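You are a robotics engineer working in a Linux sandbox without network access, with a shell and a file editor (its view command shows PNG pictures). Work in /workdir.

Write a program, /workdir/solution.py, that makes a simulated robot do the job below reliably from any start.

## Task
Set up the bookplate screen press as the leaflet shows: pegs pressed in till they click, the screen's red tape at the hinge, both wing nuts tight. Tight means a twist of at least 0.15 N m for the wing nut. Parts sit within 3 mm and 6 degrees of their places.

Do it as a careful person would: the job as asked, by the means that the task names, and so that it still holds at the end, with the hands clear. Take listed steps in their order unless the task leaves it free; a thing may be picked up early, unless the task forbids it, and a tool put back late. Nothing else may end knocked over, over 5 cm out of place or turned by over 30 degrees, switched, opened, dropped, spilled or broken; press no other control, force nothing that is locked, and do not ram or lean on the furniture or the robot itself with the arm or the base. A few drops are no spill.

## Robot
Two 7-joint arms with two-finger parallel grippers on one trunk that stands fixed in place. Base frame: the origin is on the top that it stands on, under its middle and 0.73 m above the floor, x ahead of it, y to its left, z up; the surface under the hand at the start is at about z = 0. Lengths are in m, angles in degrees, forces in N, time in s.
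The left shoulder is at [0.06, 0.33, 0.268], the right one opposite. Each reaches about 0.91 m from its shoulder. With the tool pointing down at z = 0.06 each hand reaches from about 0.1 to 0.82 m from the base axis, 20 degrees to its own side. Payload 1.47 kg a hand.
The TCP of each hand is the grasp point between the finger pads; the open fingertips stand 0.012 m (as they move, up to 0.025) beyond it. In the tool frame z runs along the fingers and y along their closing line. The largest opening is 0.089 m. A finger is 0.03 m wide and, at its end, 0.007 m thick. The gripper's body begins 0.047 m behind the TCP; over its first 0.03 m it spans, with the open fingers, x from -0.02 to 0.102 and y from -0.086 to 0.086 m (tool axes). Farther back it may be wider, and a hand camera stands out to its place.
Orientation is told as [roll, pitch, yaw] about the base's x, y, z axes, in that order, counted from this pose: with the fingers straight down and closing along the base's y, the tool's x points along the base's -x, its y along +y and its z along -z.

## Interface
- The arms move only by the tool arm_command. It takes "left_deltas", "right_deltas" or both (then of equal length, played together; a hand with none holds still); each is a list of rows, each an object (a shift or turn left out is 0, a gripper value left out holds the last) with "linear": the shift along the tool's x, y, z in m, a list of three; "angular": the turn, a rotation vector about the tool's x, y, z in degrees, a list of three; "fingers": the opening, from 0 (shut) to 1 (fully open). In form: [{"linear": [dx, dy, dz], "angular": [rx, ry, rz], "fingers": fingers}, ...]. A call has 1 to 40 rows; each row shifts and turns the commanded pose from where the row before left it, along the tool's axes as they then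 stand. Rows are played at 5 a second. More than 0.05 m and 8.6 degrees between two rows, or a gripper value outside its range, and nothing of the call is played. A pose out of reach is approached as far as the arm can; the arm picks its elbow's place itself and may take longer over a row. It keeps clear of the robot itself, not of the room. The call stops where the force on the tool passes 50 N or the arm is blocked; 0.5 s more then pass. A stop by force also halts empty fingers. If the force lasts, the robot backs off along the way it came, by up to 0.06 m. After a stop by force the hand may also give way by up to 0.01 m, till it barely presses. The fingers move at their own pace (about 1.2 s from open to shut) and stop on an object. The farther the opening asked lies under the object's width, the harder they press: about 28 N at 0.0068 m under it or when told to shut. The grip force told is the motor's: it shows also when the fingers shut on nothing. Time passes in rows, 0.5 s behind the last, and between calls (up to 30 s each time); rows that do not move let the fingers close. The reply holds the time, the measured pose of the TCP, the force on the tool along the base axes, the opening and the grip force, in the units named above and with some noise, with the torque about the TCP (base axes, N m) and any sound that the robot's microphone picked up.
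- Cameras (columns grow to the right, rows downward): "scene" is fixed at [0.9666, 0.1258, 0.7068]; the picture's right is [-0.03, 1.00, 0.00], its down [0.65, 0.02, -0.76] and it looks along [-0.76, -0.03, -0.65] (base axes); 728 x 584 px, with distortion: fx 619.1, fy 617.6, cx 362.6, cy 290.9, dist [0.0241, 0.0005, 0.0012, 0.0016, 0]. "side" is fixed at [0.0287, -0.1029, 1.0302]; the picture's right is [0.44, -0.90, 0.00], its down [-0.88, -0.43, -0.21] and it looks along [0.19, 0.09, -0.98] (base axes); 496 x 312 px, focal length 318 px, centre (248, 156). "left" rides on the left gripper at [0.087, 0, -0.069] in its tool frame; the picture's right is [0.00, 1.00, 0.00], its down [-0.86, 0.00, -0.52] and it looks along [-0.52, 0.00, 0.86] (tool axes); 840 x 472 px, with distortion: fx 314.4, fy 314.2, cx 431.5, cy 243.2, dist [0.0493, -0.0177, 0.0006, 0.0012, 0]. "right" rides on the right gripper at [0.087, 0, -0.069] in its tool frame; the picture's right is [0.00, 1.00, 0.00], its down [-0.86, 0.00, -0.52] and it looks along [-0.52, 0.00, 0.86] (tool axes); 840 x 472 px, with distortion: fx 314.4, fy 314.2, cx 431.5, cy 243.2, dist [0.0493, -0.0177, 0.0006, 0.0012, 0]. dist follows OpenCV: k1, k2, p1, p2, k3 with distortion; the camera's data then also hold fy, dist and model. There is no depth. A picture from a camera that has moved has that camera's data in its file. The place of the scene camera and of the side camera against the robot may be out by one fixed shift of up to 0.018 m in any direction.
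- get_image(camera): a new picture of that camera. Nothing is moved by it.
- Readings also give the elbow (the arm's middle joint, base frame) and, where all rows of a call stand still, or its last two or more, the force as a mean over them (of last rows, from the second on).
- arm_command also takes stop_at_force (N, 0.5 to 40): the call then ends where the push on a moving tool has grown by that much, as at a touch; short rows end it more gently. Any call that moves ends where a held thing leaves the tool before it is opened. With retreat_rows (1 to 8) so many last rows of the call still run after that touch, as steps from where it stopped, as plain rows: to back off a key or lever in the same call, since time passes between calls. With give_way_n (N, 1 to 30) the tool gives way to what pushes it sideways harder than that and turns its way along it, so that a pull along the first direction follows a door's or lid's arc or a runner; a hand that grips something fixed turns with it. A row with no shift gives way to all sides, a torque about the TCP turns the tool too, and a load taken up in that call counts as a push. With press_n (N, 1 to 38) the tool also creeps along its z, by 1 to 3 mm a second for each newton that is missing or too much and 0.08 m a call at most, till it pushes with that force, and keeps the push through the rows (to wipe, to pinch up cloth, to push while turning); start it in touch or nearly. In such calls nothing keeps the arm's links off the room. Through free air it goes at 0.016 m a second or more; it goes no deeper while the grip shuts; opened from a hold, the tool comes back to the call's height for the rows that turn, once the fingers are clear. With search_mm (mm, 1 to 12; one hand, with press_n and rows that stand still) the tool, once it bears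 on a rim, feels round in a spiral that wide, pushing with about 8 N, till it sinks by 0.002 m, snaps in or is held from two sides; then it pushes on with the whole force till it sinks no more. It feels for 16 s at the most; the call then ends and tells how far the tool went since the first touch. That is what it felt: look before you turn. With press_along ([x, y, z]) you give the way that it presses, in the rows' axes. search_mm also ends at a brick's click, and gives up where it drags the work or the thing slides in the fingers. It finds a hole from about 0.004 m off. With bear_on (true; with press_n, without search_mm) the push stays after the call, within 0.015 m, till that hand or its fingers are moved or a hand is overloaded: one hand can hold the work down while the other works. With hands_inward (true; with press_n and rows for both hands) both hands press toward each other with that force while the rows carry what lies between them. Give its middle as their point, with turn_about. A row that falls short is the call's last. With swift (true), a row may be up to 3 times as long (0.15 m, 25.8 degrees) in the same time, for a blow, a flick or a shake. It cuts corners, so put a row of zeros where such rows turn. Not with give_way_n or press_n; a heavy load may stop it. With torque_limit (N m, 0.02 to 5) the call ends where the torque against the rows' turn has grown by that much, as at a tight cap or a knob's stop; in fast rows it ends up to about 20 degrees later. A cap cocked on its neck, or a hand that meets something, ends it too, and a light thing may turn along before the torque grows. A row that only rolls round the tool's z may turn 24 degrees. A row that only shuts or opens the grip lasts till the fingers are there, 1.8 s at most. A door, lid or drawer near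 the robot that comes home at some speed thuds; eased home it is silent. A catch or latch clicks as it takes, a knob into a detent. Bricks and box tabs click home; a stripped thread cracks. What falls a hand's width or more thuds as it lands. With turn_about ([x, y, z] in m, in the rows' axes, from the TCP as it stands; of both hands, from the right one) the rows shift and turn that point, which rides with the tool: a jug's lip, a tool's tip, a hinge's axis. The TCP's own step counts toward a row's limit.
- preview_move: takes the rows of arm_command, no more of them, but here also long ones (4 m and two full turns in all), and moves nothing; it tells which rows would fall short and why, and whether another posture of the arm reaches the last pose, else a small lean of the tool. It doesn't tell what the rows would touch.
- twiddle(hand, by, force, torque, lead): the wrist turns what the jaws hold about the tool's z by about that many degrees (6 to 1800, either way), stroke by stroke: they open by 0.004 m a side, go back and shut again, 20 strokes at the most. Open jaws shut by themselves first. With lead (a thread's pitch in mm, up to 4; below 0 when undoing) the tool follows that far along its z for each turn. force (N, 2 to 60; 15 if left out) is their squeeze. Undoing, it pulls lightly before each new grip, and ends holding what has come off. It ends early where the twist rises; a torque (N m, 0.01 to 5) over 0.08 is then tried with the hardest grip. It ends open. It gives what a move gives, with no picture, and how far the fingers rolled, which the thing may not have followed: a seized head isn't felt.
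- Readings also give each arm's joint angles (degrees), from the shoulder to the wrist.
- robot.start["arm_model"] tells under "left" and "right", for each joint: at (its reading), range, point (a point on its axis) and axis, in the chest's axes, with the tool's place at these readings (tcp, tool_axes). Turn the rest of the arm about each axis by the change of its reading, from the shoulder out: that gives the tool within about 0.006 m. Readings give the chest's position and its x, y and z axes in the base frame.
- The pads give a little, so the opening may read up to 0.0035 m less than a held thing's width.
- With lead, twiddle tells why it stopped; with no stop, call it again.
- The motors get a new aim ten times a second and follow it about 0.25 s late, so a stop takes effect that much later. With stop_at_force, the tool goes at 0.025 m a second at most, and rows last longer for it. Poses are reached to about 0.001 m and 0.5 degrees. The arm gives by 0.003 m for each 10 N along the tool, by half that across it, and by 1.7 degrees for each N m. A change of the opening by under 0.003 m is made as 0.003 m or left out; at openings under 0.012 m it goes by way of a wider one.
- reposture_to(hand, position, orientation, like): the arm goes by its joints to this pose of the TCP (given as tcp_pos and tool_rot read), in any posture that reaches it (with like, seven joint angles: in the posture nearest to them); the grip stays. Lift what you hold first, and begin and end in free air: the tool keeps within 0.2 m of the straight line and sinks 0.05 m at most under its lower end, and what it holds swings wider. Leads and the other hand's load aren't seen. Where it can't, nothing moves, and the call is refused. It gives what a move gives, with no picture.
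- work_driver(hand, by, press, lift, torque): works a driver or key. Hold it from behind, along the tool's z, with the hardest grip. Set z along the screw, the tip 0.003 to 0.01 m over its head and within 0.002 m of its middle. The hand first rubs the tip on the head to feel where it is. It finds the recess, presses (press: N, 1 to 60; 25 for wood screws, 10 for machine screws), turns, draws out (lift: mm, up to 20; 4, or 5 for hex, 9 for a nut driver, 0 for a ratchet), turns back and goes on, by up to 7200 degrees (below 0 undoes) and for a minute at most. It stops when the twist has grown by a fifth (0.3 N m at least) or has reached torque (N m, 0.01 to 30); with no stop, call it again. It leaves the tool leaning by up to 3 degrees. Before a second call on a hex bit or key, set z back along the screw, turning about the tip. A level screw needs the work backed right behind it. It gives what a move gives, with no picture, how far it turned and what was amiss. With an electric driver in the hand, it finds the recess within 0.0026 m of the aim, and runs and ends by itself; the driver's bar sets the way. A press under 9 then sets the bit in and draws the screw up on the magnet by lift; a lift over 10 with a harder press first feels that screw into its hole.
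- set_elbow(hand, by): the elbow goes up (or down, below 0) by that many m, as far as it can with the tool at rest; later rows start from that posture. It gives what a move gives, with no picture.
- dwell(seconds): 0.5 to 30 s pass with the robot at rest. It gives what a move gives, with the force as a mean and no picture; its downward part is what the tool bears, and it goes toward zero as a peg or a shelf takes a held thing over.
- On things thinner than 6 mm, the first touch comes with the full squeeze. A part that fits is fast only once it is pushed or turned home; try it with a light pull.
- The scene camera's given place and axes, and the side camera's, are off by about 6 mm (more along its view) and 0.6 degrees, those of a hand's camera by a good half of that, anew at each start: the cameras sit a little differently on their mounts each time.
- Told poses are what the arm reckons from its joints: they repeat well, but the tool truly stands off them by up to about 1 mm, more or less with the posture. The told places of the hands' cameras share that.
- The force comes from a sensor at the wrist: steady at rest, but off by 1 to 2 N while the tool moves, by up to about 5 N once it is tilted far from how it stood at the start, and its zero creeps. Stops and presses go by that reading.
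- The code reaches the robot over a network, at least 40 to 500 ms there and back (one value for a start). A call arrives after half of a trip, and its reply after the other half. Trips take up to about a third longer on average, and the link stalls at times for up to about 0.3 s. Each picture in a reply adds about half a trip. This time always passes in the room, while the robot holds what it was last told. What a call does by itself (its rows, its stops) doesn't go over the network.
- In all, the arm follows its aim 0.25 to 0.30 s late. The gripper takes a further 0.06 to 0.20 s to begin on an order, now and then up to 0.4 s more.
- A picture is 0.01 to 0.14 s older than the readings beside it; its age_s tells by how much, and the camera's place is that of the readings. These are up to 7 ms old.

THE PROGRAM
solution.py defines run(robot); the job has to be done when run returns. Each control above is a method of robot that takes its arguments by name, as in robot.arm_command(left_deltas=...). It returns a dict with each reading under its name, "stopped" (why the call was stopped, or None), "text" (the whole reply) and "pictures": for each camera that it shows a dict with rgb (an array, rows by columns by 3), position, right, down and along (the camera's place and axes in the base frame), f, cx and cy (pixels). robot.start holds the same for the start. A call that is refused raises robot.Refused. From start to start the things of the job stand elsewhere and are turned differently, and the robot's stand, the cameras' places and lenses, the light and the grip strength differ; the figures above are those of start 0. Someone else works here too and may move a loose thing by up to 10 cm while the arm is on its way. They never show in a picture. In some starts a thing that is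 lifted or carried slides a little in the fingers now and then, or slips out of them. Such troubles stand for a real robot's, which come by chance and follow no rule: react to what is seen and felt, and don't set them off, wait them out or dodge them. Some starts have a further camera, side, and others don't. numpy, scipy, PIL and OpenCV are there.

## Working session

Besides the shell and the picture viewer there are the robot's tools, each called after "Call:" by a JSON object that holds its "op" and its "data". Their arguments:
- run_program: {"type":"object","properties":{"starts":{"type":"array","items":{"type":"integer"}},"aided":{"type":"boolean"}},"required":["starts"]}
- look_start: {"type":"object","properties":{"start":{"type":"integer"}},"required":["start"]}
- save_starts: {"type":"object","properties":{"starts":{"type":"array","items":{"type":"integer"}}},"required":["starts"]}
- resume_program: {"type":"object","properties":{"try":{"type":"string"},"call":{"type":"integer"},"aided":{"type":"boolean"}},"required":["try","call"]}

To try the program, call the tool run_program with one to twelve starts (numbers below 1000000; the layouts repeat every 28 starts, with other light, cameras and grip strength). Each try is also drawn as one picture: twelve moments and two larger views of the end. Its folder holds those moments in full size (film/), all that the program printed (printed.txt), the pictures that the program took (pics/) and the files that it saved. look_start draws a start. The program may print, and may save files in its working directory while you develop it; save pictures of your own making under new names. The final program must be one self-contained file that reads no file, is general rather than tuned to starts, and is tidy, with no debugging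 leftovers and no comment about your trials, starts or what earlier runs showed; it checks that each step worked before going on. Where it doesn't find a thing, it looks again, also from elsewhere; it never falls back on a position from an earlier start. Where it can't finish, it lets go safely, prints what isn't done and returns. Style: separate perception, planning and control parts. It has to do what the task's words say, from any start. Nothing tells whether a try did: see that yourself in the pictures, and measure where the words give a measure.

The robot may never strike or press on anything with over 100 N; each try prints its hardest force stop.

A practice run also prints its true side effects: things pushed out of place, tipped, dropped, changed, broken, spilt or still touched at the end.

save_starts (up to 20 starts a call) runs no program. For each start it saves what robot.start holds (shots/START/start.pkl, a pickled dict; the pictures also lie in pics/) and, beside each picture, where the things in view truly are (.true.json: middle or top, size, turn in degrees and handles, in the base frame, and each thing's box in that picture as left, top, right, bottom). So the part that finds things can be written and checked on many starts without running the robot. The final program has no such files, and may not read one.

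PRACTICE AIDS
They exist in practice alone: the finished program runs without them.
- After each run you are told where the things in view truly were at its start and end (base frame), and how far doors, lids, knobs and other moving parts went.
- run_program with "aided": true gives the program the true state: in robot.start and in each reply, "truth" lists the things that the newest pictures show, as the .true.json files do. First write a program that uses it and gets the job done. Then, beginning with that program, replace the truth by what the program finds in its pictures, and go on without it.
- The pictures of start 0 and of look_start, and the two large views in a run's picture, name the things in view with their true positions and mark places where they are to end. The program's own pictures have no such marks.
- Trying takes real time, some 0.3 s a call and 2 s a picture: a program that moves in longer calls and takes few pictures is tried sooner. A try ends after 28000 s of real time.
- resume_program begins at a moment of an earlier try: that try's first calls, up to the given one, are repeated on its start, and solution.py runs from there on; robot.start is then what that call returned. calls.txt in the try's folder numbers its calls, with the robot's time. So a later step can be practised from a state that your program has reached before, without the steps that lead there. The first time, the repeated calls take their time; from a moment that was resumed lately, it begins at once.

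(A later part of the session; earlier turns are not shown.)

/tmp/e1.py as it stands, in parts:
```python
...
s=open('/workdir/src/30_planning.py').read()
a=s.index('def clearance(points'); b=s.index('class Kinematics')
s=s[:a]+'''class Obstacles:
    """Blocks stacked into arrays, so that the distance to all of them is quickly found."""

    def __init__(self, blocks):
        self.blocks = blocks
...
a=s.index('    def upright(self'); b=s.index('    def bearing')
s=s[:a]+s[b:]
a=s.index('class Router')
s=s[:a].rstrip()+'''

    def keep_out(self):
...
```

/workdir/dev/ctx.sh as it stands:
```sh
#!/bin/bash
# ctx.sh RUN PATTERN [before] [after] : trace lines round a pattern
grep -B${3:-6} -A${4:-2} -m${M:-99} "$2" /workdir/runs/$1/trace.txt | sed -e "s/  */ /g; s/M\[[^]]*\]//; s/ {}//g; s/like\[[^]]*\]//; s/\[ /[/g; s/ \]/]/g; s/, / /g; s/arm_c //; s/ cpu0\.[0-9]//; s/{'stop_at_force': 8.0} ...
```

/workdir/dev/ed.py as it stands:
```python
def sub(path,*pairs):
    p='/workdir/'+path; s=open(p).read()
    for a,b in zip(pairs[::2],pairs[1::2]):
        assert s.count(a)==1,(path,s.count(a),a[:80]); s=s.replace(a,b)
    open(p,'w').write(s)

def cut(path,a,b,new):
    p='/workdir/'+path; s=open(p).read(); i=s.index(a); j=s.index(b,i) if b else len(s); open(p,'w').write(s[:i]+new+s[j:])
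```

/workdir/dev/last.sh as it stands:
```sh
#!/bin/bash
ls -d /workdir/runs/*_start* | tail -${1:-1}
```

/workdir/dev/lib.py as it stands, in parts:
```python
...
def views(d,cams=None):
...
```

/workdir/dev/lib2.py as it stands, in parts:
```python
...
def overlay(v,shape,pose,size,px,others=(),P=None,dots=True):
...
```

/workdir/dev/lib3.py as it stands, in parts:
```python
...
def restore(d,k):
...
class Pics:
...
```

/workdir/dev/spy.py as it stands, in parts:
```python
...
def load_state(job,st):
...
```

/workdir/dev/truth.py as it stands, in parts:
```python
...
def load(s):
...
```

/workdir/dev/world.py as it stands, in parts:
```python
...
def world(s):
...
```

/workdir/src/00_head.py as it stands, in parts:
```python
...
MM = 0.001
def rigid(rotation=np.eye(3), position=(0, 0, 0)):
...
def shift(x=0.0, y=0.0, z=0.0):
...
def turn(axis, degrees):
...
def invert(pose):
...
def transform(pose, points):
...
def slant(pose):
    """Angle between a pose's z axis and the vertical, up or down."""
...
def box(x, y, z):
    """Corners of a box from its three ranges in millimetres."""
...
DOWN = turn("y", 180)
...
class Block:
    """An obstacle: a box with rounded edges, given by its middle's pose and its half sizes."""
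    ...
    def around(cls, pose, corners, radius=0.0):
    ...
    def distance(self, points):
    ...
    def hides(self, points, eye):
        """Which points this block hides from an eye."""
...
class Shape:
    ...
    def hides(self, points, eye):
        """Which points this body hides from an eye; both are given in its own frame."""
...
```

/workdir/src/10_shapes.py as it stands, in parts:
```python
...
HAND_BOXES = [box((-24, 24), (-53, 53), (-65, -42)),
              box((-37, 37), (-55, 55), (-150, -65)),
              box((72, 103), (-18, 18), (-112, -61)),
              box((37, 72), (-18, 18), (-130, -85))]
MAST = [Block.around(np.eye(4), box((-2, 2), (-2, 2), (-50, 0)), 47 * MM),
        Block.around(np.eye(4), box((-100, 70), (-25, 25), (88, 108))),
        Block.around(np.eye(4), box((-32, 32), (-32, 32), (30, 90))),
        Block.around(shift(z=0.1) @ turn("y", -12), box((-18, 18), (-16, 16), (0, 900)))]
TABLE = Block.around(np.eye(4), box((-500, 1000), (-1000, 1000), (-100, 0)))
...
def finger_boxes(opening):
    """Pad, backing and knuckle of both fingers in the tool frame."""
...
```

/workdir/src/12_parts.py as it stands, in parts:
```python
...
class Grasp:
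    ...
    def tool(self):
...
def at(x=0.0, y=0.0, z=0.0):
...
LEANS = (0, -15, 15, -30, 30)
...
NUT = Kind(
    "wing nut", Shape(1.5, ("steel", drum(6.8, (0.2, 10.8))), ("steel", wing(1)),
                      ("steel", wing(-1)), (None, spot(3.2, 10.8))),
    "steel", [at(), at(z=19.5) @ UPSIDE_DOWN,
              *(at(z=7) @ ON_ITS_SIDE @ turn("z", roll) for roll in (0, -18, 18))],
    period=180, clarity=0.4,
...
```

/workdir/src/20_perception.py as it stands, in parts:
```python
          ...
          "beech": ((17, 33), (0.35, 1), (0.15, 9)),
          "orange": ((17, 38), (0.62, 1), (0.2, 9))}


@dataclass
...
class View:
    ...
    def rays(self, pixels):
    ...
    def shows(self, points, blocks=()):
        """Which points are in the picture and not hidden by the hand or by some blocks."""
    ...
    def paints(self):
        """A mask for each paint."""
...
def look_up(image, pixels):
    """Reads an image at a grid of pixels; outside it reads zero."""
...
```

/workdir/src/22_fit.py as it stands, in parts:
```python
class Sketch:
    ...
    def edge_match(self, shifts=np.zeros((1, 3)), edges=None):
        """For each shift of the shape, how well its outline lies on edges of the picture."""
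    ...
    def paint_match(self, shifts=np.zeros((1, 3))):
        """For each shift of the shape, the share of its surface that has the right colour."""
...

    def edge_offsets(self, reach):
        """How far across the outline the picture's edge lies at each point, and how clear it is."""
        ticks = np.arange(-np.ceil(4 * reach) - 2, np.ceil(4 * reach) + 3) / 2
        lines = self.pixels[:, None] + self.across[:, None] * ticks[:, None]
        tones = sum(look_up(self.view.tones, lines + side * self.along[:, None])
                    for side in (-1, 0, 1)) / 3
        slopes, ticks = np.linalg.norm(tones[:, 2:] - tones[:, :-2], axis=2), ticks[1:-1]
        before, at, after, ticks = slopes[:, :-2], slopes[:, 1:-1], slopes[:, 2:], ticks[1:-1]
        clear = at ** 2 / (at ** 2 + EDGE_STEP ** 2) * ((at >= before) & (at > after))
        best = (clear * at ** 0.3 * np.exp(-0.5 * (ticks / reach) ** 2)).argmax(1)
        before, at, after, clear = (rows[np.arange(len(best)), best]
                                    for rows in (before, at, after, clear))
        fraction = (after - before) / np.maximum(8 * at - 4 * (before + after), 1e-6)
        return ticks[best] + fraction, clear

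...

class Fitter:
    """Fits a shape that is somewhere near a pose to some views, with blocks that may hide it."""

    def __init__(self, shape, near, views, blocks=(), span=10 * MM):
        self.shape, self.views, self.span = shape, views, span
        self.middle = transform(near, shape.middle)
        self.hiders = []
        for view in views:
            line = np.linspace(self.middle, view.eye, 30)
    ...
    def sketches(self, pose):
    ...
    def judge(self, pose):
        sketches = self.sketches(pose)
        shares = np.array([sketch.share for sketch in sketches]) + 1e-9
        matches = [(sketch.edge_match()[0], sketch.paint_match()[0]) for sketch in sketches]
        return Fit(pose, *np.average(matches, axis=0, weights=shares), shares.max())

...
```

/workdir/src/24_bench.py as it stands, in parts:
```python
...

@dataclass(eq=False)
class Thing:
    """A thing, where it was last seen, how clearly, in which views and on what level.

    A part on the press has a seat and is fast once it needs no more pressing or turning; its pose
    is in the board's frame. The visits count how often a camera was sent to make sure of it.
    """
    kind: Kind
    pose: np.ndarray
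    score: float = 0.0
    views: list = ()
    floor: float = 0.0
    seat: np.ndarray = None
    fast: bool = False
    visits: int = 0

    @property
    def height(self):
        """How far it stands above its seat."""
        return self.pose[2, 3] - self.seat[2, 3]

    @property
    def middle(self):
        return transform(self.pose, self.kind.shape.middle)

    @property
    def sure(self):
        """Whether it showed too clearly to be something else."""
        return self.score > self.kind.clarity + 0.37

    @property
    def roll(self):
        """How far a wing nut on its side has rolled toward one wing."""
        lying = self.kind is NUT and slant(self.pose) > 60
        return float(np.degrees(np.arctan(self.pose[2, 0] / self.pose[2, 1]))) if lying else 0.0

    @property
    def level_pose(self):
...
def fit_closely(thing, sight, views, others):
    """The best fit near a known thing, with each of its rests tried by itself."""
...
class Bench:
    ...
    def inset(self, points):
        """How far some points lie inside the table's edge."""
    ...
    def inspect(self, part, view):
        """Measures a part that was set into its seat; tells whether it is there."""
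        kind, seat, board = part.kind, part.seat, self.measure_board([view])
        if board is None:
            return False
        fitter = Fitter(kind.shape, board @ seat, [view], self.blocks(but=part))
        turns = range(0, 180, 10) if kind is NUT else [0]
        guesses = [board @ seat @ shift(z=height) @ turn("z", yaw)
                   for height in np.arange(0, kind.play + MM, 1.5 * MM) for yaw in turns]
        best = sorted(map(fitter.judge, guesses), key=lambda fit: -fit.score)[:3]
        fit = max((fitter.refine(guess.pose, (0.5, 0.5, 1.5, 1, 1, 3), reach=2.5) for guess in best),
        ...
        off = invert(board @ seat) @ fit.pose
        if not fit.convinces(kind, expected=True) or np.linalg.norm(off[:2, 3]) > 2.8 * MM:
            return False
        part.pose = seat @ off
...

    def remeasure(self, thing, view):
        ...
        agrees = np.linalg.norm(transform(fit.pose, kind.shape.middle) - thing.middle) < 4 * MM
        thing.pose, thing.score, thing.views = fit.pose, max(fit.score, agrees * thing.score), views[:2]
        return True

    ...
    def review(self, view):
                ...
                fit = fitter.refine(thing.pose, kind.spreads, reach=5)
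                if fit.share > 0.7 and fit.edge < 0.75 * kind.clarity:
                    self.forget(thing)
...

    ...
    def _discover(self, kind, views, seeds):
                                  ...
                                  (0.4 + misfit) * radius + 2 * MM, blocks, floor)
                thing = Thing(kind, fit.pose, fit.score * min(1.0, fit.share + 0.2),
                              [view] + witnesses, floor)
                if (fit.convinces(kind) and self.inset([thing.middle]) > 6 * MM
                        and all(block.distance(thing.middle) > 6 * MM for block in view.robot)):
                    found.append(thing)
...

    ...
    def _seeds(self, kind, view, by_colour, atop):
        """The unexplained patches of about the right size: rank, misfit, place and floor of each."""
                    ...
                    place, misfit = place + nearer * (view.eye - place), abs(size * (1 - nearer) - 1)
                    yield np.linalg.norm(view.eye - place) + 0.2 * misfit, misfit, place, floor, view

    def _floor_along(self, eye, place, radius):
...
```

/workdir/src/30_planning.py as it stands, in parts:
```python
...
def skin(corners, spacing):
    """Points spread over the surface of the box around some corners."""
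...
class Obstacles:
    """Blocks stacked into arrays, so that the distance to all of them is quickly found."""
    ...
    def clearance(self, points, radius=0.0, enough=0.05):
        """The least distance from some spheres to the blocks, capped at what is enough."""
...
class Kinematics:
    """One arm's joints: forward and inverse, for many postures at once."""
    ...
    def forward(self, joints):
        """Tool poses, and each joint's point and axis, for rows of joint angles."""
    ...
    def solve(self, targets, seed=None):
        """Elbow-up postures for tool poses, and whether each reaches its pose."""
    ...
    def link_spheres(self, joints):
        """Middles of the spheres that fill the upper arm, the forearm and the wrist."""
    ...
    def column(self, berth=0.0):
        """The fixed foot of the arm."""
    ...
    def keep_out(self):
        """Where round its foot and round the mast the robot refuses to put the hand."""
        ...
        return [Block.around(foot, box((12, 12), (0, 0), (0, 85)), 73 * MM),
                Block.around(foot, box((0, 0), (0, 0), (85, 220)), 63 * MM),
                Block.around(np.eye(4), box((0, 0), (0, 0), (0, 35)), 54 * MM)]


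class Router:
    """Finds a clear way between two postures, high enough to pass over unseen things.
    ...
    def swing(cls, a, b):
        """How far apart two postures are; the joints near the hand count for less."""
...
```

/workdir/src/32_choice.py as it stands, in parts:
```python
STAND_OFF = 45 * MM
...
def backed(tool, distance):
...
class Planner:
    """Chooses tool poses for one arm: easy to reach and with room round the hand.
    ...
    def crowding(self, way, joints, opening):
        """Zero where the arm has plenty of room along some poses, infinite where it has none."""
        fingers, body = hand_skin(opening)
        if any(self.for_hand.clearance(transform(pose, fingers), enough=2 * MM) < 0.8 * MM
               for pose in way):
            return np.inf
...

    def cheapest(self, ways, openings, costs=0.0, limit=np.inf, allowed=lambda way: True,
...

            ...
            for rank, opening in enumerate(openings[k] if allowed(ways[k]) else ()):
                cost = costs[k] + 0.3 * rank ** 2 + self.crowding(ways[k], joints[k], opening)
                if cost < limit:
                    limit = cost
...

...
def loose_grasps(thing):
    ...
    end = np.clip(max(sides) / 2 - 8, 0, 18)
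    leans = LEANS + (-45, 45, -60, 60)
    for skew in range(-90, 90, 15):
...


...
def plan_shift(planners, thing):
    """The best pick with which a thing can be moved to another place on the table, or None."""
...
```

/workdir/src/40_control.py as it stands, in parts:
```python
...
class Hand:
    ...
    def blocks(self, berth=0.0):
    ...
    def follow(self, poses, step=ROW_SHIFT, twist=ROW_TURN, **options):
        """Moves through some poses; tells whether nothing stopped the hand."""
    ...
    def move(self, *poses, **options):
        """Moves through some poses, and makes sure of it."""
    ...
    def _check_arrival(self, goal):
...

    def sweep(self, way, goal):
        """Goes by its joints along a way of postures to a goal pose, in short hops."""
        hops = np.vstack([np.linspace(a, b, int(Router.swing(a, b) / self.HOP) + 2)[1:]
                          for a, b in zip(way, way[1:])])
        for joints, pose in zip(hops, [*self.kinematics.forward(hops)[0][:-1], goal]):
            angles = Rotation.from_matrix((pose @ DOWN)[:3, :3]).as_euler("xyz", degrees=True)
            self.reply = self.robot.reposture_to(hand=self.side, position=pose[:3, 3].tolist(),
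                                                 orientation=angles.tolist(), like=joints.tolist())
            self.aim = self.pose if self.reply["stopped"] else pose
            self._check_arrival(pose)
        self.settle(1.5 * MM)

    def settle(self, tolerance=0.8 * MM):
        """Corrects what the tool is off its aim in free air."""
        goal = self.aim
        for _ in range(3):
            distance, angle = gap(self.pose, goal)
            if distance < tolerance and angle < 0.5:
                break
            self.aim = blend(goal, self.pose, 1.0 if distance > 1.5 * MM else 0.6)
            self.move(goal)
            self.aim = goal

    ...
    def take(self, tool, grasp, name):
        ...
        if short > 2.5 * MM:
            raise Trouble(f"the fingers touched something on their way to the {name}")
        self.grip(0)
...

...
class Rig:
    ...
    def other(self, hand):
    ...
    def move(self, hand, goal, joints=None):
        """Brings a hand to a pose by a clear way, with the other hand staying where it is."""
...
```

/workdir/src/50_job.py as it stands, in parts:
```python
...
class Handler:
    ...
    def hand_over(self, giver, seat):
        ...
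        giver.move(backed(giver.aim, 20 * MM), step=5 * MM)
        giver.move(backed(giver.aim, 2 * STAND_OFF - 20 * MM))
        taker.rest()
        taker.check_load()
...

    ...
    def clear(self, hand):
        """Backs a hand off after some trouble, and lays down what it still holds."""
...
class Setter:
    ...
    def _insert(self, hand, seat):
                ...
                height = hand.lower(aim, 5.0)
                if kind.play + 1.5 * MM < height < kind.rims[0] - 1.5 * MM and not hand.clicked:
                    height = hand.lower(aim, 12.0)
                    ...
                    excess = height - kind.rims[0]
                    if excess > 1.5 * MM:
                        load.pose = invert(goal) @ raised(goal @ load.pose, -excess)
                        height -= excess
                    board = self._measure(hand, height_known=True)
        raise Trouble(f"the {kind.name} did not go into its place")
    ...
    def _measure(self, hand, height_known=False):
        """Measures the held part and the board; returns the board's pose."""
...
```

```bash
cd /workdir && export OMP_NUM_THREADS=1; cat > /tmp/n1.py <<'E'
exec(open('/workdir/dev/lib3.py').read())
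d='/workdir/runs/030_start154'; job=restore(d,12); P=Pics(d,job); b=job.bench; b.loose=[t for t in b.loose if t.kind is not NUT]; A=[];B=[]
for i,p in [(17,(452,-93)),(106,(452,-94)),(107,(452,-94)),(108,(452,-94)),(26,(-60,-80)),(79,(420,290)),(99,(457,284)),(102,(536,386))]:
    v=P[i]; pt=np.r_[p,7]*MM; f=fit_closely(Thing(NUT,shift(*pt)),(v.eye,pt),[v],b.blocks()); print(i,f'e{f.edge:.2f} p{f.paint:.2f} s{f.share:.2f} d{np.linalg.norm(v.eye-pt):.2f}')
    A.append(overlay(v,NUT.shape,f.pose,.06,200,b.blocks(),dots=False)); B.append(overlay(v,NUT.shape,f.pose,.06,200,b.blocks()))
cv2.imwrite('/tmp/a.png',np.vstack([np.hstack(A),np.hstack(B)])[...,::-1])
E
python3 /tmp/n1.py; dev/ctx.sh 030_start154 'PRINT wing nut 2: the fingers did' 6 0
```

```text
17 e0.37 p0.70 s0.88 d0.29
106 e0.56 p0.88 s1.00 d0.40
107 e0.40 p0.70 s1.00 d0.16
108 e0.43 p0.80 s1.00 d0.16
26 e0.32 p0.96 s0.95 d0.38
79 e0.45 p0.97 s0.58 d0.39
99 e0.41 p0.96 s0.64 d0.44
102 e0.40 p1.00 s0.57 d0.40
# discover missing:
1074 1735.2 l 1 p[453.8 -93.3 70.5] r[0.0 0.0 21.3] F[-0.2 0.7 0.3] w49.6/0.1 q[45 31 2 101 -2 48 -111]
1075 1737.6 l 8 saf p[453.7 -93.2 33.3] r[0.0 0.0 21.3] F[-0.1 0.5 0.1] w49.6/0.0 q[46 35 1 102 0 43 -111]
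1076 1738.7 l 2 saf p[454. -93.3 25.5] r[0.0 0.0 21.4] F[-0.1 0.2 -0.3] w49.6/0.1 q[46 36 1 102 -1 42 -111]
1077 1740.7 l 1 p[457.1 -98.1 34.6] r[-1.0 -0.1 21.1] F[-0.2 -1.1 10.9] w13.1/28.0 q[46 35 1 101 0 42 -112]
1078 1742.7 l 1 p[457. -97.9 34.6] r[-1.0 -0.1 21.1] F[-0.3 0.6 0.1] w49.3/0.1 q[46 35 1 101 0 42 -112]
# PRINT wing nut 2: the fingers did not close on the wing nut
```

View /tmp/a.png

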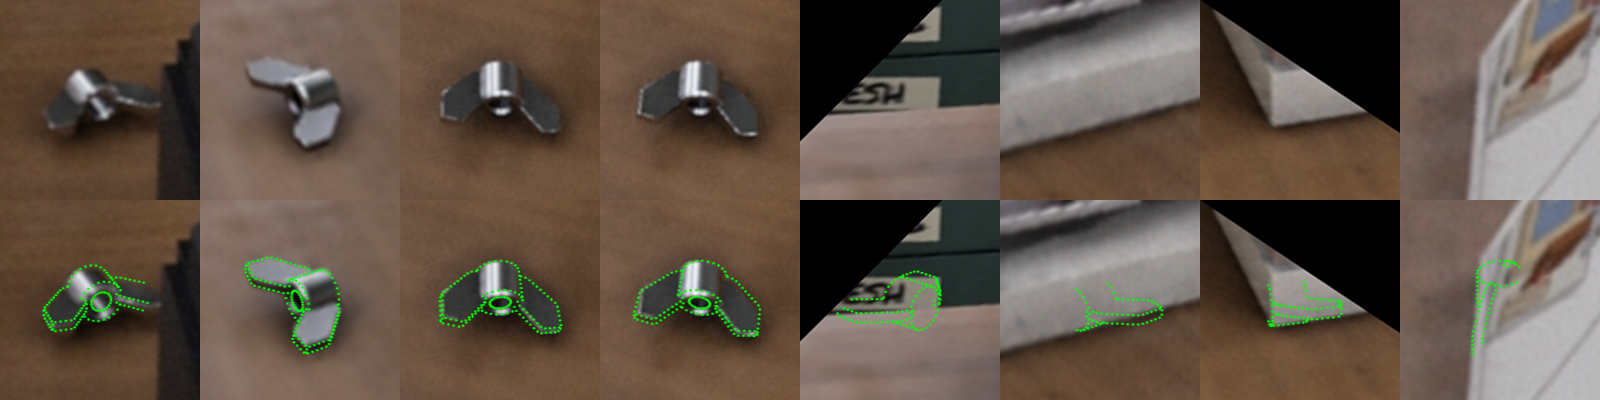

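```bash
cd /workdir && export OMP_NUM_THREADS=1; cat > /tmp/e5.py <<'E'
import sys; sys.path.insert(0,'/workdir/dev')
from ed import *
sub('src/10_shapes.py','''              box((37, 72), (-18, 18), (-130, -85))]''','''              box((37, 72), (-18, 18), (-130, -85)),
              box((-55, -37), (-16, 16), (-122, -82))]''')
sub('src/22_fit.py','''    def edge_offsets(self, reach):''','''    def paint_around(self):
        """The share of the shape's close surroundings that has one of its colours, too."""
        if not len(self.points) or not self.shape.dabs:
            return 0.0
        view = self.view
        step = self.across * 3 * MM * view.focus[0] / np.linalg.norm(self.eye - self.shape.middle)
        pixels = np.vstack([self.pixels + step, self.pixels - step])
        behind = transform(invert(self.pose), view.eye + view.rays(pixels))
        beside = ~self.shape.hides(behind, self.eye) * look_up(view.free, pixels[None])[0]
        painted = np.max([look_up(view.paints[paint], pixels[None])[0] for paint in self.shape.dabs], 0)
        return float(painted @ beside / max(1, beside.sum()))

    def edge_offsets(self, reach):''')
E
python3 /tmp/e5.py; cat > dev/t_false.py <<'E'
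# true and false fits of a kind in logged views: t_false.py KINDVAR OUT every DIRS
exec(open('/workdir/dev/lib3.py').read())
K=globals()[sys.argv[1]]; key={'jaw':'clamp','wing nut':'wing','yellow peg':'yellow','black peg':'black'}.get(K.name,K.name); R=[]
_fr=fit_resting; cur=[]
def fit_resting(kind,sight,views,span,others,floor=0.0,keep=4):
    f=_fr(kind,sight,views,span,others,floor,keep); cur.append((f,others)); return f
def rec(f,others,v,true,d,i):
    m=transform(f.pose,K.shape.middle); F=Fitter(K.shape,f.pose,[v],others)
    R.append(dict(true=true,d=d,i=i,e=f.edge,p=f.paint,s=f.share,h=F.sketches(f.pose)[0].paint_around(),dist=np.linalg.norm(v.eye-m),m=m,slant=slant(f.pose),im=overlay(v,K.shape,f.pose,.06,100,dots=False)))
for d in sys.argv[4:]:
    ST=sorted((pickle.load(open(f,'rb')) for f in glob.glob(d+'/state*.pkl')),key=lambda s:s['k']); job=restore(d,0); P=Pics(d,job); b=job.bench
    for i,p in enumerate(P.log):
        st=[s for s in ST if s['n']<=p['n']][-1:] or ST[:1]; load_state(job,st[0]); v=P[i]
        T=[np.array(t['centre']) for t in v.truth if key in t['name']]; b.loose=[t for t in b.loose if t.kind is not K and t.sure]
        for c in T:
            dist=np.linalg.norm(v.eye-c)
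            if c[2]<.012 and v.shows(c[None],b.blocks())[0] and (dist<.2 or dist<.45 and i%3==0):
                f=fit_closely(Thing(K,shift(*c)),(v.eye,c),[v],b.blocks()); rec(f,b.blocks(),v,True,d,i)
        if i%int(sys.argv[3])==1 or v.tool[2,3]>.15 and i>17:
            cur.clear()
            for col in (True,False): b.loose=[t for t in b.loose if t.kind is not K]; b._discover(K,[v],[s for s in b._seeds(K,v,col,False) if all(np.linalg.norm(s[2]-c)>.025 for c in T)])
            for f,o in list(cur):
                m=transform(f.pose,K.shape.middle)
                if f.edge>K.clarity-.15 and f.paint>.25 and f.share>.4 and b.inset([m])>.006 and all(np.linalg.norm(m-t['centre'])>.02 for t in v.truth) and all(bl.distance(m)>.006 for bl in v.robot): rec(f,o,v,False,d,i)
    pickle.dump(R,open(sys.argv[2],'wb')); print(d,len(R),flush=True)
E
(timeout 560 python3 dev/t_false.py NUT /tmp/nutA.pkl 6 runs/030_start15[3-7] > /tmp/fa.txt 2>&1 &); timeout 560 python3 dev/t_false.py NUT /tmp/nutB.pkl 6 runs/030_start16* runs/030_start15[89] runs/030_start148; cat /tmp/fa.txt
```

```text
runs/030_start160 49
runs/030_start161 82
runs/030_start163 136
runs/030_start167 204
runs/030_start158 279
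runs/030_start153 89
runs/030_start154 178
runs/030_start155 228
runs/030_start156 279
runs/030_start157 321
```

```bash
cd /workdir && export OMP_NUM_THREADS=1; (timeout 400 python3 dev/t_false.py SPACER /tmp/spA.pkl 6 runs/030_start15[3-9] runs/030_start16[37] > /tmp/fa.txt 2>&1 &); (timeout 400 python3 dev/t_false.py BLACK_PEG /tmp/bpA.pkl 6 runs/030_start15[3-9] runs/030_start16[37] > /tmp/fb.txt 2>&1 &) ; cat > /tmp/pl.py <<'E'
import pickle,sys,numpy as np,cv2
R=[r for f in sys.argv[1:] for r in pickle.load(open(f,'rb'))]
def plot(fx,fy):
    im=np.full((420,520,3),255,np.uint8)
    for k in range(11): cv2.line(im,(10+50*k,10),(10+50*k,410),(220,)*3); cv2.line(im,(10,10+40*k),(510,10+40*k),(220,)*3)
    for r in R: cv2.circle(im,(int(10+500*fx(r)),int(410-400*max(0,fy(r)))),3,((0,150,0) if r['dist']<.2 else (255,100,0)) if r['true'] else (0,0,255),-1 if r['s']>.8 else 1)
    return im
top=np.hstack([plot(lambda r:r['e'],lambda r:r['p']),plot(lambda r:r['e'],lambda r:r['p']-r['h']),plot(lambda r:r['e'],lambda r:r['h'])])
sc=lambda r:(r['e']+.5*(r['p']-r['h']))*min(1,r['s']+.2)
def strip(L):
    L=[cv2.putText(r['im'][...,::-1].copy(),'%.2f %.2f'%(sc(r),r['dist']),(2,12),0,.4,(0,255,255)) for r in L[:15]]; s=np.hstack(L); return np.pad(s,((0,0),(0,1560-s.shape[1]),(0,0)))
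T=sorted([r for r in R if r['true'] and r['s']>.8],key=sc); F=sorted([r for r in R if not r['true']],key=sc,reverse=True)
cv2.imwrite('/tmp/a.png',np.vstack([top,strip(T),strip(F)])); print(len(T),len(F),np.percentile([sc(r) for r in T],[1,5,25,50]).round(2),np.percentile([sc(r) for r in T if r['dist']<.2],[0,5,25,50]).round(2),np.percentile([sc(r) for r in F],[50,90,99,100]).round(2))
E
python3 /tmp/pl.py /tmp/nutA.pkl /tmp/nutB.pkl
```

```text
122 458 [0.46 0.62 0.83 0.96] [0.31 0.71 0.9  1.01] [0.41 0.54 0.71 0.81]
```

View /tmp/a.png

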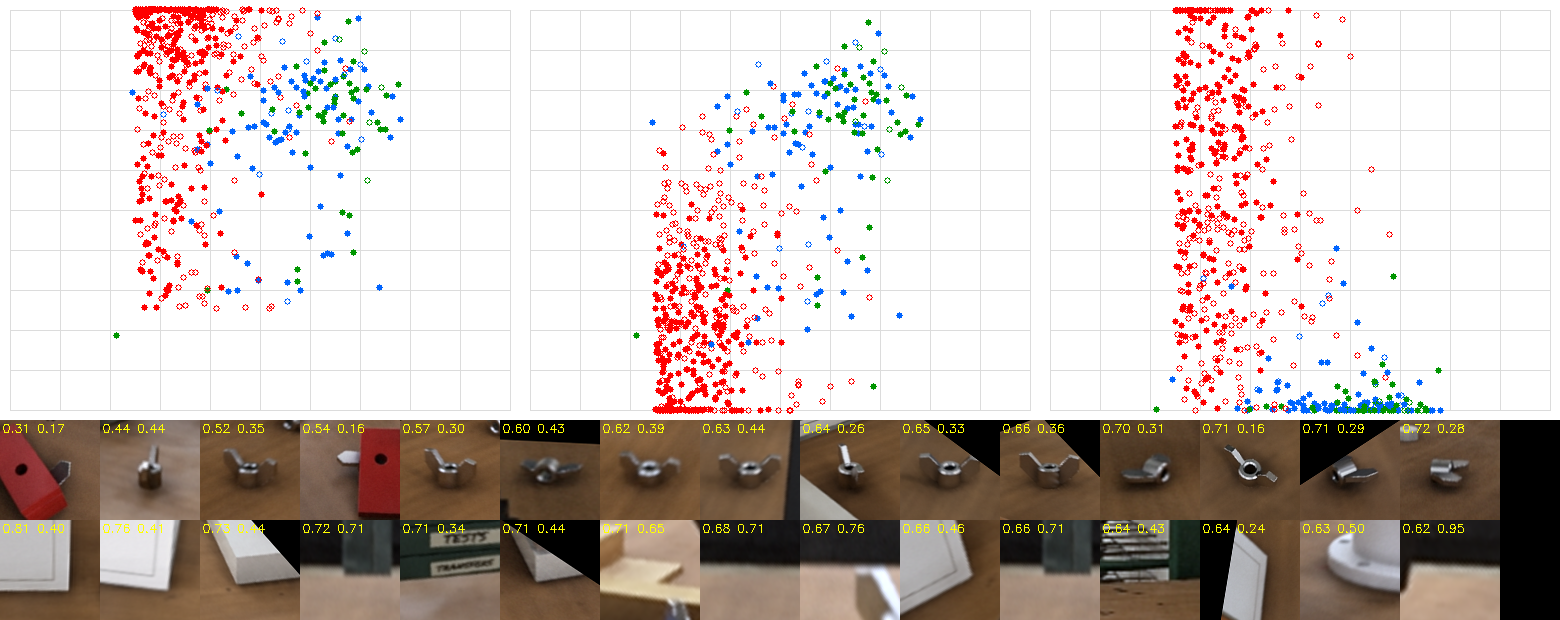

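```bash
cd /workdir && sleep 330; cat /tmp/fa.txt /tmp/fb.txt | tail -n 3; python3 /tmp/pl.py /tmp/spA.pkl; cp /tmp/a.png /tmp/b.png; python3 /tmp/pl.py /tmp/bpA.pkl; python3 -c "
import cv2,numpy as np
cv2.imwrite('/tmp/a.png',cv2.resize(np.vstack([cv2.imread('/tmp/b.png'),cv2.imread('/tmp/a.png')]),None,fx=.8,fy=.8,interpolation=cv2.INTER_AREA))"
```

```text
runs/030_start159 104
runs/030_start163 114
runs/030_start167 128
101 125 [0.68 0.91 1.19 1.29] [1.12 1.15 1.23 1.3 ] [0.69 0.91 1.05 1.12]
64 58 [0.6  0.79 0.97 1.04] [0.97 0.98 1.08 1.11] [0.28 0.51 0.69 0.72]
```

View /tmp/a.png

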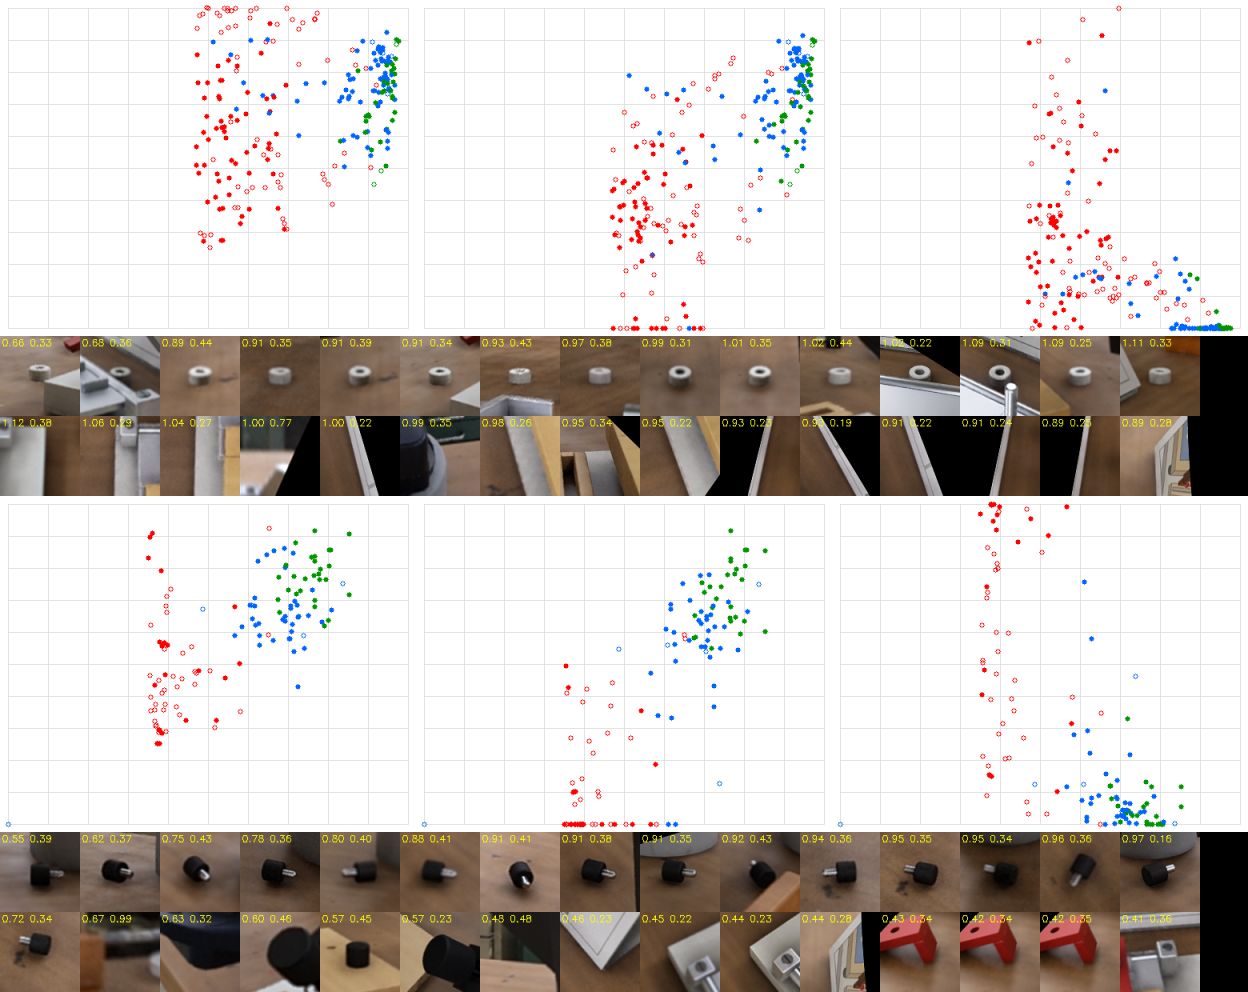

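```bash
cd /workdir && export OMP_NUM_THREADS=1; cat > /tmp/ko.py <<'E'
exec(open('/workdir/dev/lib3.py').read())
import re
job=restore('/workdir/runs/030_start167',0)
for f in sorted(glob.glob('/workdir/runs/0[23][056]_*/trace.txt')):
  seen=set()
  for l in open(f):
    if 'would meet' not in l: continue
    m=re.match(r"(\d+) \S+ \S+ (.) .*? p\[(.*?)\] r\[(.*?)\].* w(\S+)/.*q\[(.*?)\].*would meet (.*?);",l)
    if not m: continue
    p=np.array(m[3].split(),float); key=tuple((p/15).round())
    if key in seen: continue
    seen.add(key); H=job.rig.hands['left' if m[2]=='l' else 'right']; O=job.rig.other(H); K=H.kinematics
    T=rigid(Rotation.from_euler('xyz',eval(m[4]),degrees=True).as_matrix(),p*MM)@DOWN; q=np.array(m[6].split(),float); w=float(m[5])*MM
    parts={'pad':finger_boxes(w)[:4],'knu':finger_boxes(w)[4:],'body':HAND_BOXES[:2],'cam':HAND_BOXES[2:4],'blk':HAND_BOXES[4:]}
    obs={'own':K.keep_out()[:2],'conn':K.column()[3:],'sh':K.column()[1:2],'mast':MAST,'oth':O.kinematics.column()}
    out=[(Obstacles(o).clearance(transform(T,np.vstack([skin(c,.005) for c in B])),enough=.2)*1e3,a,b) for a,B in parts.items() for b,o in obs.items()]
    out+=[(Obstacles(o).clearance(K.link_spheres(q)[0,7:],.055,enough=.2)*1e3,'link',b) for b,o in obs.items()]
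    print(f.split('/')[-2][-3:],m[1],m[2],p.round(),'s%.0f'%slant(T),q[:6].astype(int),m[7][4:9],' '.join('%s-%s%.0f'%(a,b,c) for c,a,b in sorted(out)[:4]))
E
python3 /tmp/ko.py | sed 's/  */ /g; s/\. / /g'
```

```text
rt0 168 l [ 200 -214 134.] s0 [ 62 24 16 103 -8 54] other cam-oth34 body-oth53 link-oth54 knu-oth76
t29 533 l [153 410 53.] s45 [-34 -9 21 165 -14 66] robot pad-own-3 knu-own11 body-own17 link-sh53
t29 541 l [148 416 48.] s44 [-38 -6 16 164 -12 65] robot pad-own-2 knu-own19 body-own27 link-sh58
t58 564 r [145 66 122.] s21 [ 43 14 42 120 -18 71] other knu-mast56 pad-mast60 body-mast69 cam-oth75
t58 565 r [142 75 146.] s21 [ 76 10 8 117 -10 73] other cam-oth63 pad-mast66 knu-mast79 link-oth89
t87 276 r [178 42 190.] s49 [ 57 -21 36 152 -54 46] robot link-mast23 body-mast36 cam-mast59 knu-mast82
119 947 r [ 87 -505 202.] s12 [-175 98 132 152 -42 122] robot body-sh62 knu-sh65 body-own72 knu-own73
119 1120 r [ 101 -502 204.] s12 [-175 93 133 153 -41 117] robot body-sh61 knu-sh65 body-own72 knu-own72
119 1269 r [ 161 -334 127.] s23 [-166 56 168 174 -10 86] robot pad-own-7 link-sh12 blk-sh12 blk-own17
125 296 r [177 40 189.] s49 [ 59 -21 33 152 -54 46] robot link-mast28 body-mast36 cam-mast57 knu-mast81
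125 408 l [ 91 -65 119.] s30 [ 29 29 58 114 -12 79] other pad-mast20 knu-mast53 body-mast75 body-oth80
125 409 l [ 94 -70 128.] s30 [ 29 29 58 112 -12 81] other pad-mast26 knu-mast63 body-oth76 link-oth83
125 1214 l [175 -82 194.] s50 [ 86 -10 8 144 -65 54] robot link-mast23 body-mast39 knu-mast72 cam-mast80
126 489 l [148 246 65.] s45 [ 40 -16 39 167 -9 67] robot pad-own-3 knu-own11 body-own20 link-sh44
126 496 l [158 255 57.] s44 [ 32 -11 34 165 -10 66] robot pad-own-4 knu-own18 body-own26 link-sh53
126 503 l [164 267 45.] s45 [ 25 -4 29 163 -11 65] robot pad-own-3 knu-own24 body-own31 blk-own60
126 511 l [170 286 52.] s31 [ 3 -23 7 172 11 61] robot pad-own-1 knu-own21 link-sh22 body-own23
126 535 l [151 248 63.] s45 [ 39 -15 38 167 -10 67] robot pad-own-2 knu-own11 body-own19 link-sh44
t29 166 l [ 84 -129 130.] s3 [ 45 6 44 129 -9 45] other link-mast63 body-oth70 knu-mast81 link-oth82
t29 682 l [138 418 38.] s45 [-47 -2 14 163 -9 64] robot pad-own-1 knu-own27 body-own33 blk-own57
t29 690 l [152 411 50.] s45 [-36 -8 23 165 -14 65] robot pad-own-2 knu-own11 body-own17 link-sh53
t29 721 l [ 83 423 43.] s45 [-74 -7 -14 166 4 65] robot pad-own-2 knu-own27 body-own31 pad-conn40
153 1208 l [176 -82 194.] s50 [ 83 -10 11 144 -64 54] robot link-mast22 body-mast41 knu-mast73 cam-mast81
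154 403 r [159 285 54.] s30 [ 72 36 2 101 45 38] robot pad-oth33 blk-oth51 knu-oth52 body-oth57
167 298 l [ 96 -62 75.] s30 [ 76 20 3 117 10 71] other pad-mast32 knu-mast42 body-mast48 blk-mast76
167 529 l [-18 425 44.] s46 [-139 -2 -6 161 9 66] robot pad-conn17 knu-conn20 pad-own23 body-conn32
167 565 l [ -8 415 37.] s45 [-127 -2 -4 162 1 64] robot pad-own16 pad-conn21 knu-conn33 body-conn36
```

```bash
cd /workdir && export OMP_NUM_THREADS=1; cat > /tmp/e6.py <<'E'
import sys; sys.path.insert(0,'/workdir/dev')
from ed import *
sub('src/20_perception.py','''          "orange": ((17, 38), (0.62, 1), (0.2, 9))}
''','''          "orange": ((17, 38), (0.62, 1), (0.2, 9))}
GREYS = {"black", "white", "steel"}
''')
cut('src/22_fit.py','    def paint_around(self):','    def edge_offsets','''    def grey_around(self):
        """The share of a grey shape's close surroundings that is just as grey."""
        view, greys = self.view, GREYS.intersection(self.shape.dabs)
        if not greys or not len(self.points):
            return 0.0
        step = self.across * 3 * MM * view.focus[0] / np.linalg.norm(self.eye - self.shape.middle)
        pixels = np.vstack([self.pixels + step, self.pixels - step])
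        behind = transform(invert(self.pose), view.eye + view.rays(pixels))
        beside = ~self.shape.hides(behind, self.eye) * look_up(view.free, pixels[None])[0]
        grey = np.max([look_up(view.paints[paint], pixels[None])[0] for paint in greys], axis=0)
        return float(grey @ beside / max(1, beside.sum()))

''')
cut('src/22_fit.py','@dataclass\nclass Fit:','class Fitter:','''@dataclass
class Fit:
    """A pose of a shape with how well it agrees with the pictures.

    edge:   the match of its outline
    paint:  the share of its surface that has the right colour
    stray:  the share of its surroundings that could be taken for its surface
    share:  the share of it that shows
    """
    pose: np.ndarray
    edge: float
    paint: float
    stray: float
    share: float

    @property
    def score(self):
        """Ranks the poses of one thing."""
        return (self.edge + 0.5 * self.paint) * min(1.0, 0.5 + self.share)

    @property
    def merit(self):
        """Ranks the places where a thing may be."""
        return (self.score - min(self.stray, 0.3)) * min(1.0, self.share + 0.2)

    @property
    def clarity(self):
        """The match of the outline, with credit for a colour that stands out."""
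        return self.edge + 0.3 * max(0, self.paint - self.stray - 0.4)

    def convinces(self, kind, expected=False):
        """Whether a thing of that kind is there; colour counts for less where it is expected."""
        return (self.clarity > kind.clarity and self.paint > (0.05 if expected else 0.3)
                and self.share > 0.4)


''')
sub('src/22_fit.py','''        matches = [(sketch.edge_match()[0], sketch.paint_match()[0]) for sketch in sketches]
''','''        matches = [(sketch.edge_match()[0], sketch.paint_match()[0], sketch.grey_around())
                   for sketch in sketches]
''')
sub('src/24_bench.py',
'''        if not fit.convinces(kind, expected=True) or np.linalg.norm(off[:2, 3]) > 2.8 * MM:
''','''        if (fit.edge < kind.clarity or not fit.convinces(kind, expected=True)
                or np.linalg.norm(off[:2, 3]) > 2.8 * MM):
''',
'''        thing.pose, thing.score, thing.views = fit.pose, max(fit.score, agrees * thing.score), views[:2]
''','''        thing.pose, thing.views = fit.pose, views[:2]
        thing.score = max(fit.merit, agrees * thing.score)
''',
'fit.share > 0.7 and fit.edge < 0.75','fit.share > 0.7 and fit.clarity < 0.75',
'''                thing = Thing(kind, fit.pose, fit.score * min(1.0, fit.share + 0.2),
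                              [view] + witnesses, floor)
                if (fit.convinces(kind) and self.inset([thing.middle]) > 6 * MM
''','''                thing = Thing(kind, fit.pose, fit.merit, [view] + witnesses, floor)
                if (fit.convinces(kind) and fit.merit > kind.clarity + 0.05
                        and self.inset([thing.middle]) > 6 * MM
''',
'''                    yield np.linalg.norm(view.eye - place) + 0.2 * misfit, misfit, place, floor, view
''','''                    if (distance := np.linalg.norm(view.eye - place)) < 0.62:
                        yield distance + 0.2 * misfit, misfit, place, floor, view
''')
sub('src/30_planning.py','''                Block.around(foot, box((0, 0), (0, 0), (85, 220)), 63 * MM),
''','''                Block.around(foot, box((0, 0), (0, 0), (85, 220)), 63 * MM),
                Block.around(foot, box((-100, -40), (-30, 30), (0, 70)), 22 * MM),
''')
sub('src/32_choice.py','leans = LEANS + (-45, 45, -60, 60)','leans = LEANS + (-37, 37, -45, 45, -60, 60)',
'''        """Zero where the arm has plenty of room along some poses, infinite where it has none."""''',
'''        """Zero where the arm has plenty of room along some poses, infinite where it has none.

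        The joints are those of the first and the last pose.
        """''',
'''                cost = costs[k] + 0.3 * rank ** 2 + self.crowding(ways[k], joints[k], opening)
''','''                cost = (costs[k] + 0.3 * rank ** 2
                        + self.crowding(ways[k], [joints[k], ends[k]], opening))
''')
cut('src/40_control.py','    def sweep(self','    def settle(','''    def sweep(self, way, goal):
        """Goes along a way of postures to a goal pose, in short hops."""
        hops = np.vstack([np.linspace(a, b, int(Router.swing(a, b) / self.HOP) + 2)[1:]
                          for a, b in zip(way, way[1:])])
        poses = [*self.kinematics.forward(hops)[0][:-1], goal]
        for start, joints, pose in zip([way[0], *hops], hops, poses):
            self._hop(start, joints, pose)
        self.settle(1.5 * MM)

    def _hop(self, start, joints, pose):
        """Goes from one posture to another by the joints; in close quarters, by rows instead."""
        angles = Rotation.from_matrix((pose @ DOWN)[:3, :3]).as_euler("xyz", degrees=True)
        try:
            self.reply = self.robot.reposture_to(hand=self.side, position=pose[:3, 3].tolist(),
                                                 orientation=angles.tolist(), like=joints.tolist())
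        except self.robot.Refused:
            self.move(*self.kinematics.forward(np.linspace(start, joints, 9)[1:-1])[0], pose)
        else:
            self.aim = self.pose if self.reply["stopped"] else pose
            self._check_arrival(pose)

''')
sub('src/40_control.py','the fingers touched something on their way to the','the fingers were held up on their way to the')
sub('src/50_job.py','''        giver.move(backed(giver.aim, 2 * STAND_OFF - 20 * MM))
''','''        giver.follow([backed(giver.aim, 2 * STAND_OFF - 20 * MM)])
''',
'''                if kind.play + 1.5 * MM < height < kind.rims[0] - 1.5 * MM and not hand.clicked:''',
'''                if kind.play + 1.5 * MM < height < kind.rims[0] - 0.5 * MM and not hand.clicked:''',
'''                    if excess > 1.5 * MM:''','''                    if excess > 1 * MM:''',
'''self._measure(hand, height_known=True)''','''self._measure(hand, height_known=excess > -0.5 * MM)''')
E
python3 /tmp/e6.py; cat > dev/t_reach.py <<'E'
# share of random poses near the bases / mast from which a thing can be picked
exec(open('/workdir/dev/world.py').read())
b=world(0); b.loose=[]; st=start(0); K={h:Kinematics(st,h) for h in('left','right')}; O={'left':'right','right':'left'}
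PK={h:shift(.2,sg*.52,.26)@turn('z',sg*100)@DOWN for h,sg in(('left',1),('right',-1))}
PB={h:K[h].blocks(K[h].solve(PK[h])[0][0],PK[h],.089,Kinematics.BERTH) for h in K}
P=[Planner(h,K[h],b.blocks()+b.walls+[TABLE]+PB[O[h]]) for h in K]; rnd=np.random.default_rng(0)
for kn,ri in eval(sys.argv[1]):
    kind=globals()[kn]; rest=kind.rests[ri]; rest=shift(*-transform(rest,kind.shape.middle)[:2])@rest
    for c,rs,As in (((.06,.33),(88,95,102,110,120),range(-120,121,30)),((0,0),(65,75,85),range(-90,91,30))):
        print(kn,ri,c,end=': ')
        for r in rs:
            print(r,''.join(str(sum(bool(plan_shift(P,Thing(kind,shift(*c)@turn('z',a)@at(r)@turn('z',rnd.uniform(0,360))@rest))) for _ in range(2))) for a in As),end='  ',flush=True)
        print()
E
(python3 dev/t_reach.py "[('JAW',0),('NUT',2)]" > /tmp/ra.txt 2>&1 &); time python3 dev/t_reach.py "[('BLACK_PEG',1),('SPACER',0)]"; cat /tmp/ra.txt
```

```text
BLACK_PEG 1 (0.06, 0.33): 88 100000000  95 220000022  102 222020222  110 222222222  120 222222222  
BLACK_PEG 1 (0, 0): 65 0010000  75 1222221  85 2222222  
SPACER 0 (0.06, 0.33): 88 000000000  95 220000022  102 222100222  110 222222222  120 222222222  
SPACER 0 (0, 0): 65 0000000  75 1222222  85 2222222  
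JAW 0 (0.06, 0.33): 88 122001222  95 222122222  102 222222222  110 222222222  120 222222222  
JAW 0 (0, 0): 65 0000110  75 2122222  85 2222222  
NUT 2 (0.06, 0.33): 88 100000011  95 221000221  102 222022222  110 222222222  120 222222222  
NUT 2 (0, 0): 65 0022210  75 2222221  85 2222222  
real	4m51.930s
user	4m49.307s
sys	0m1.182s
```

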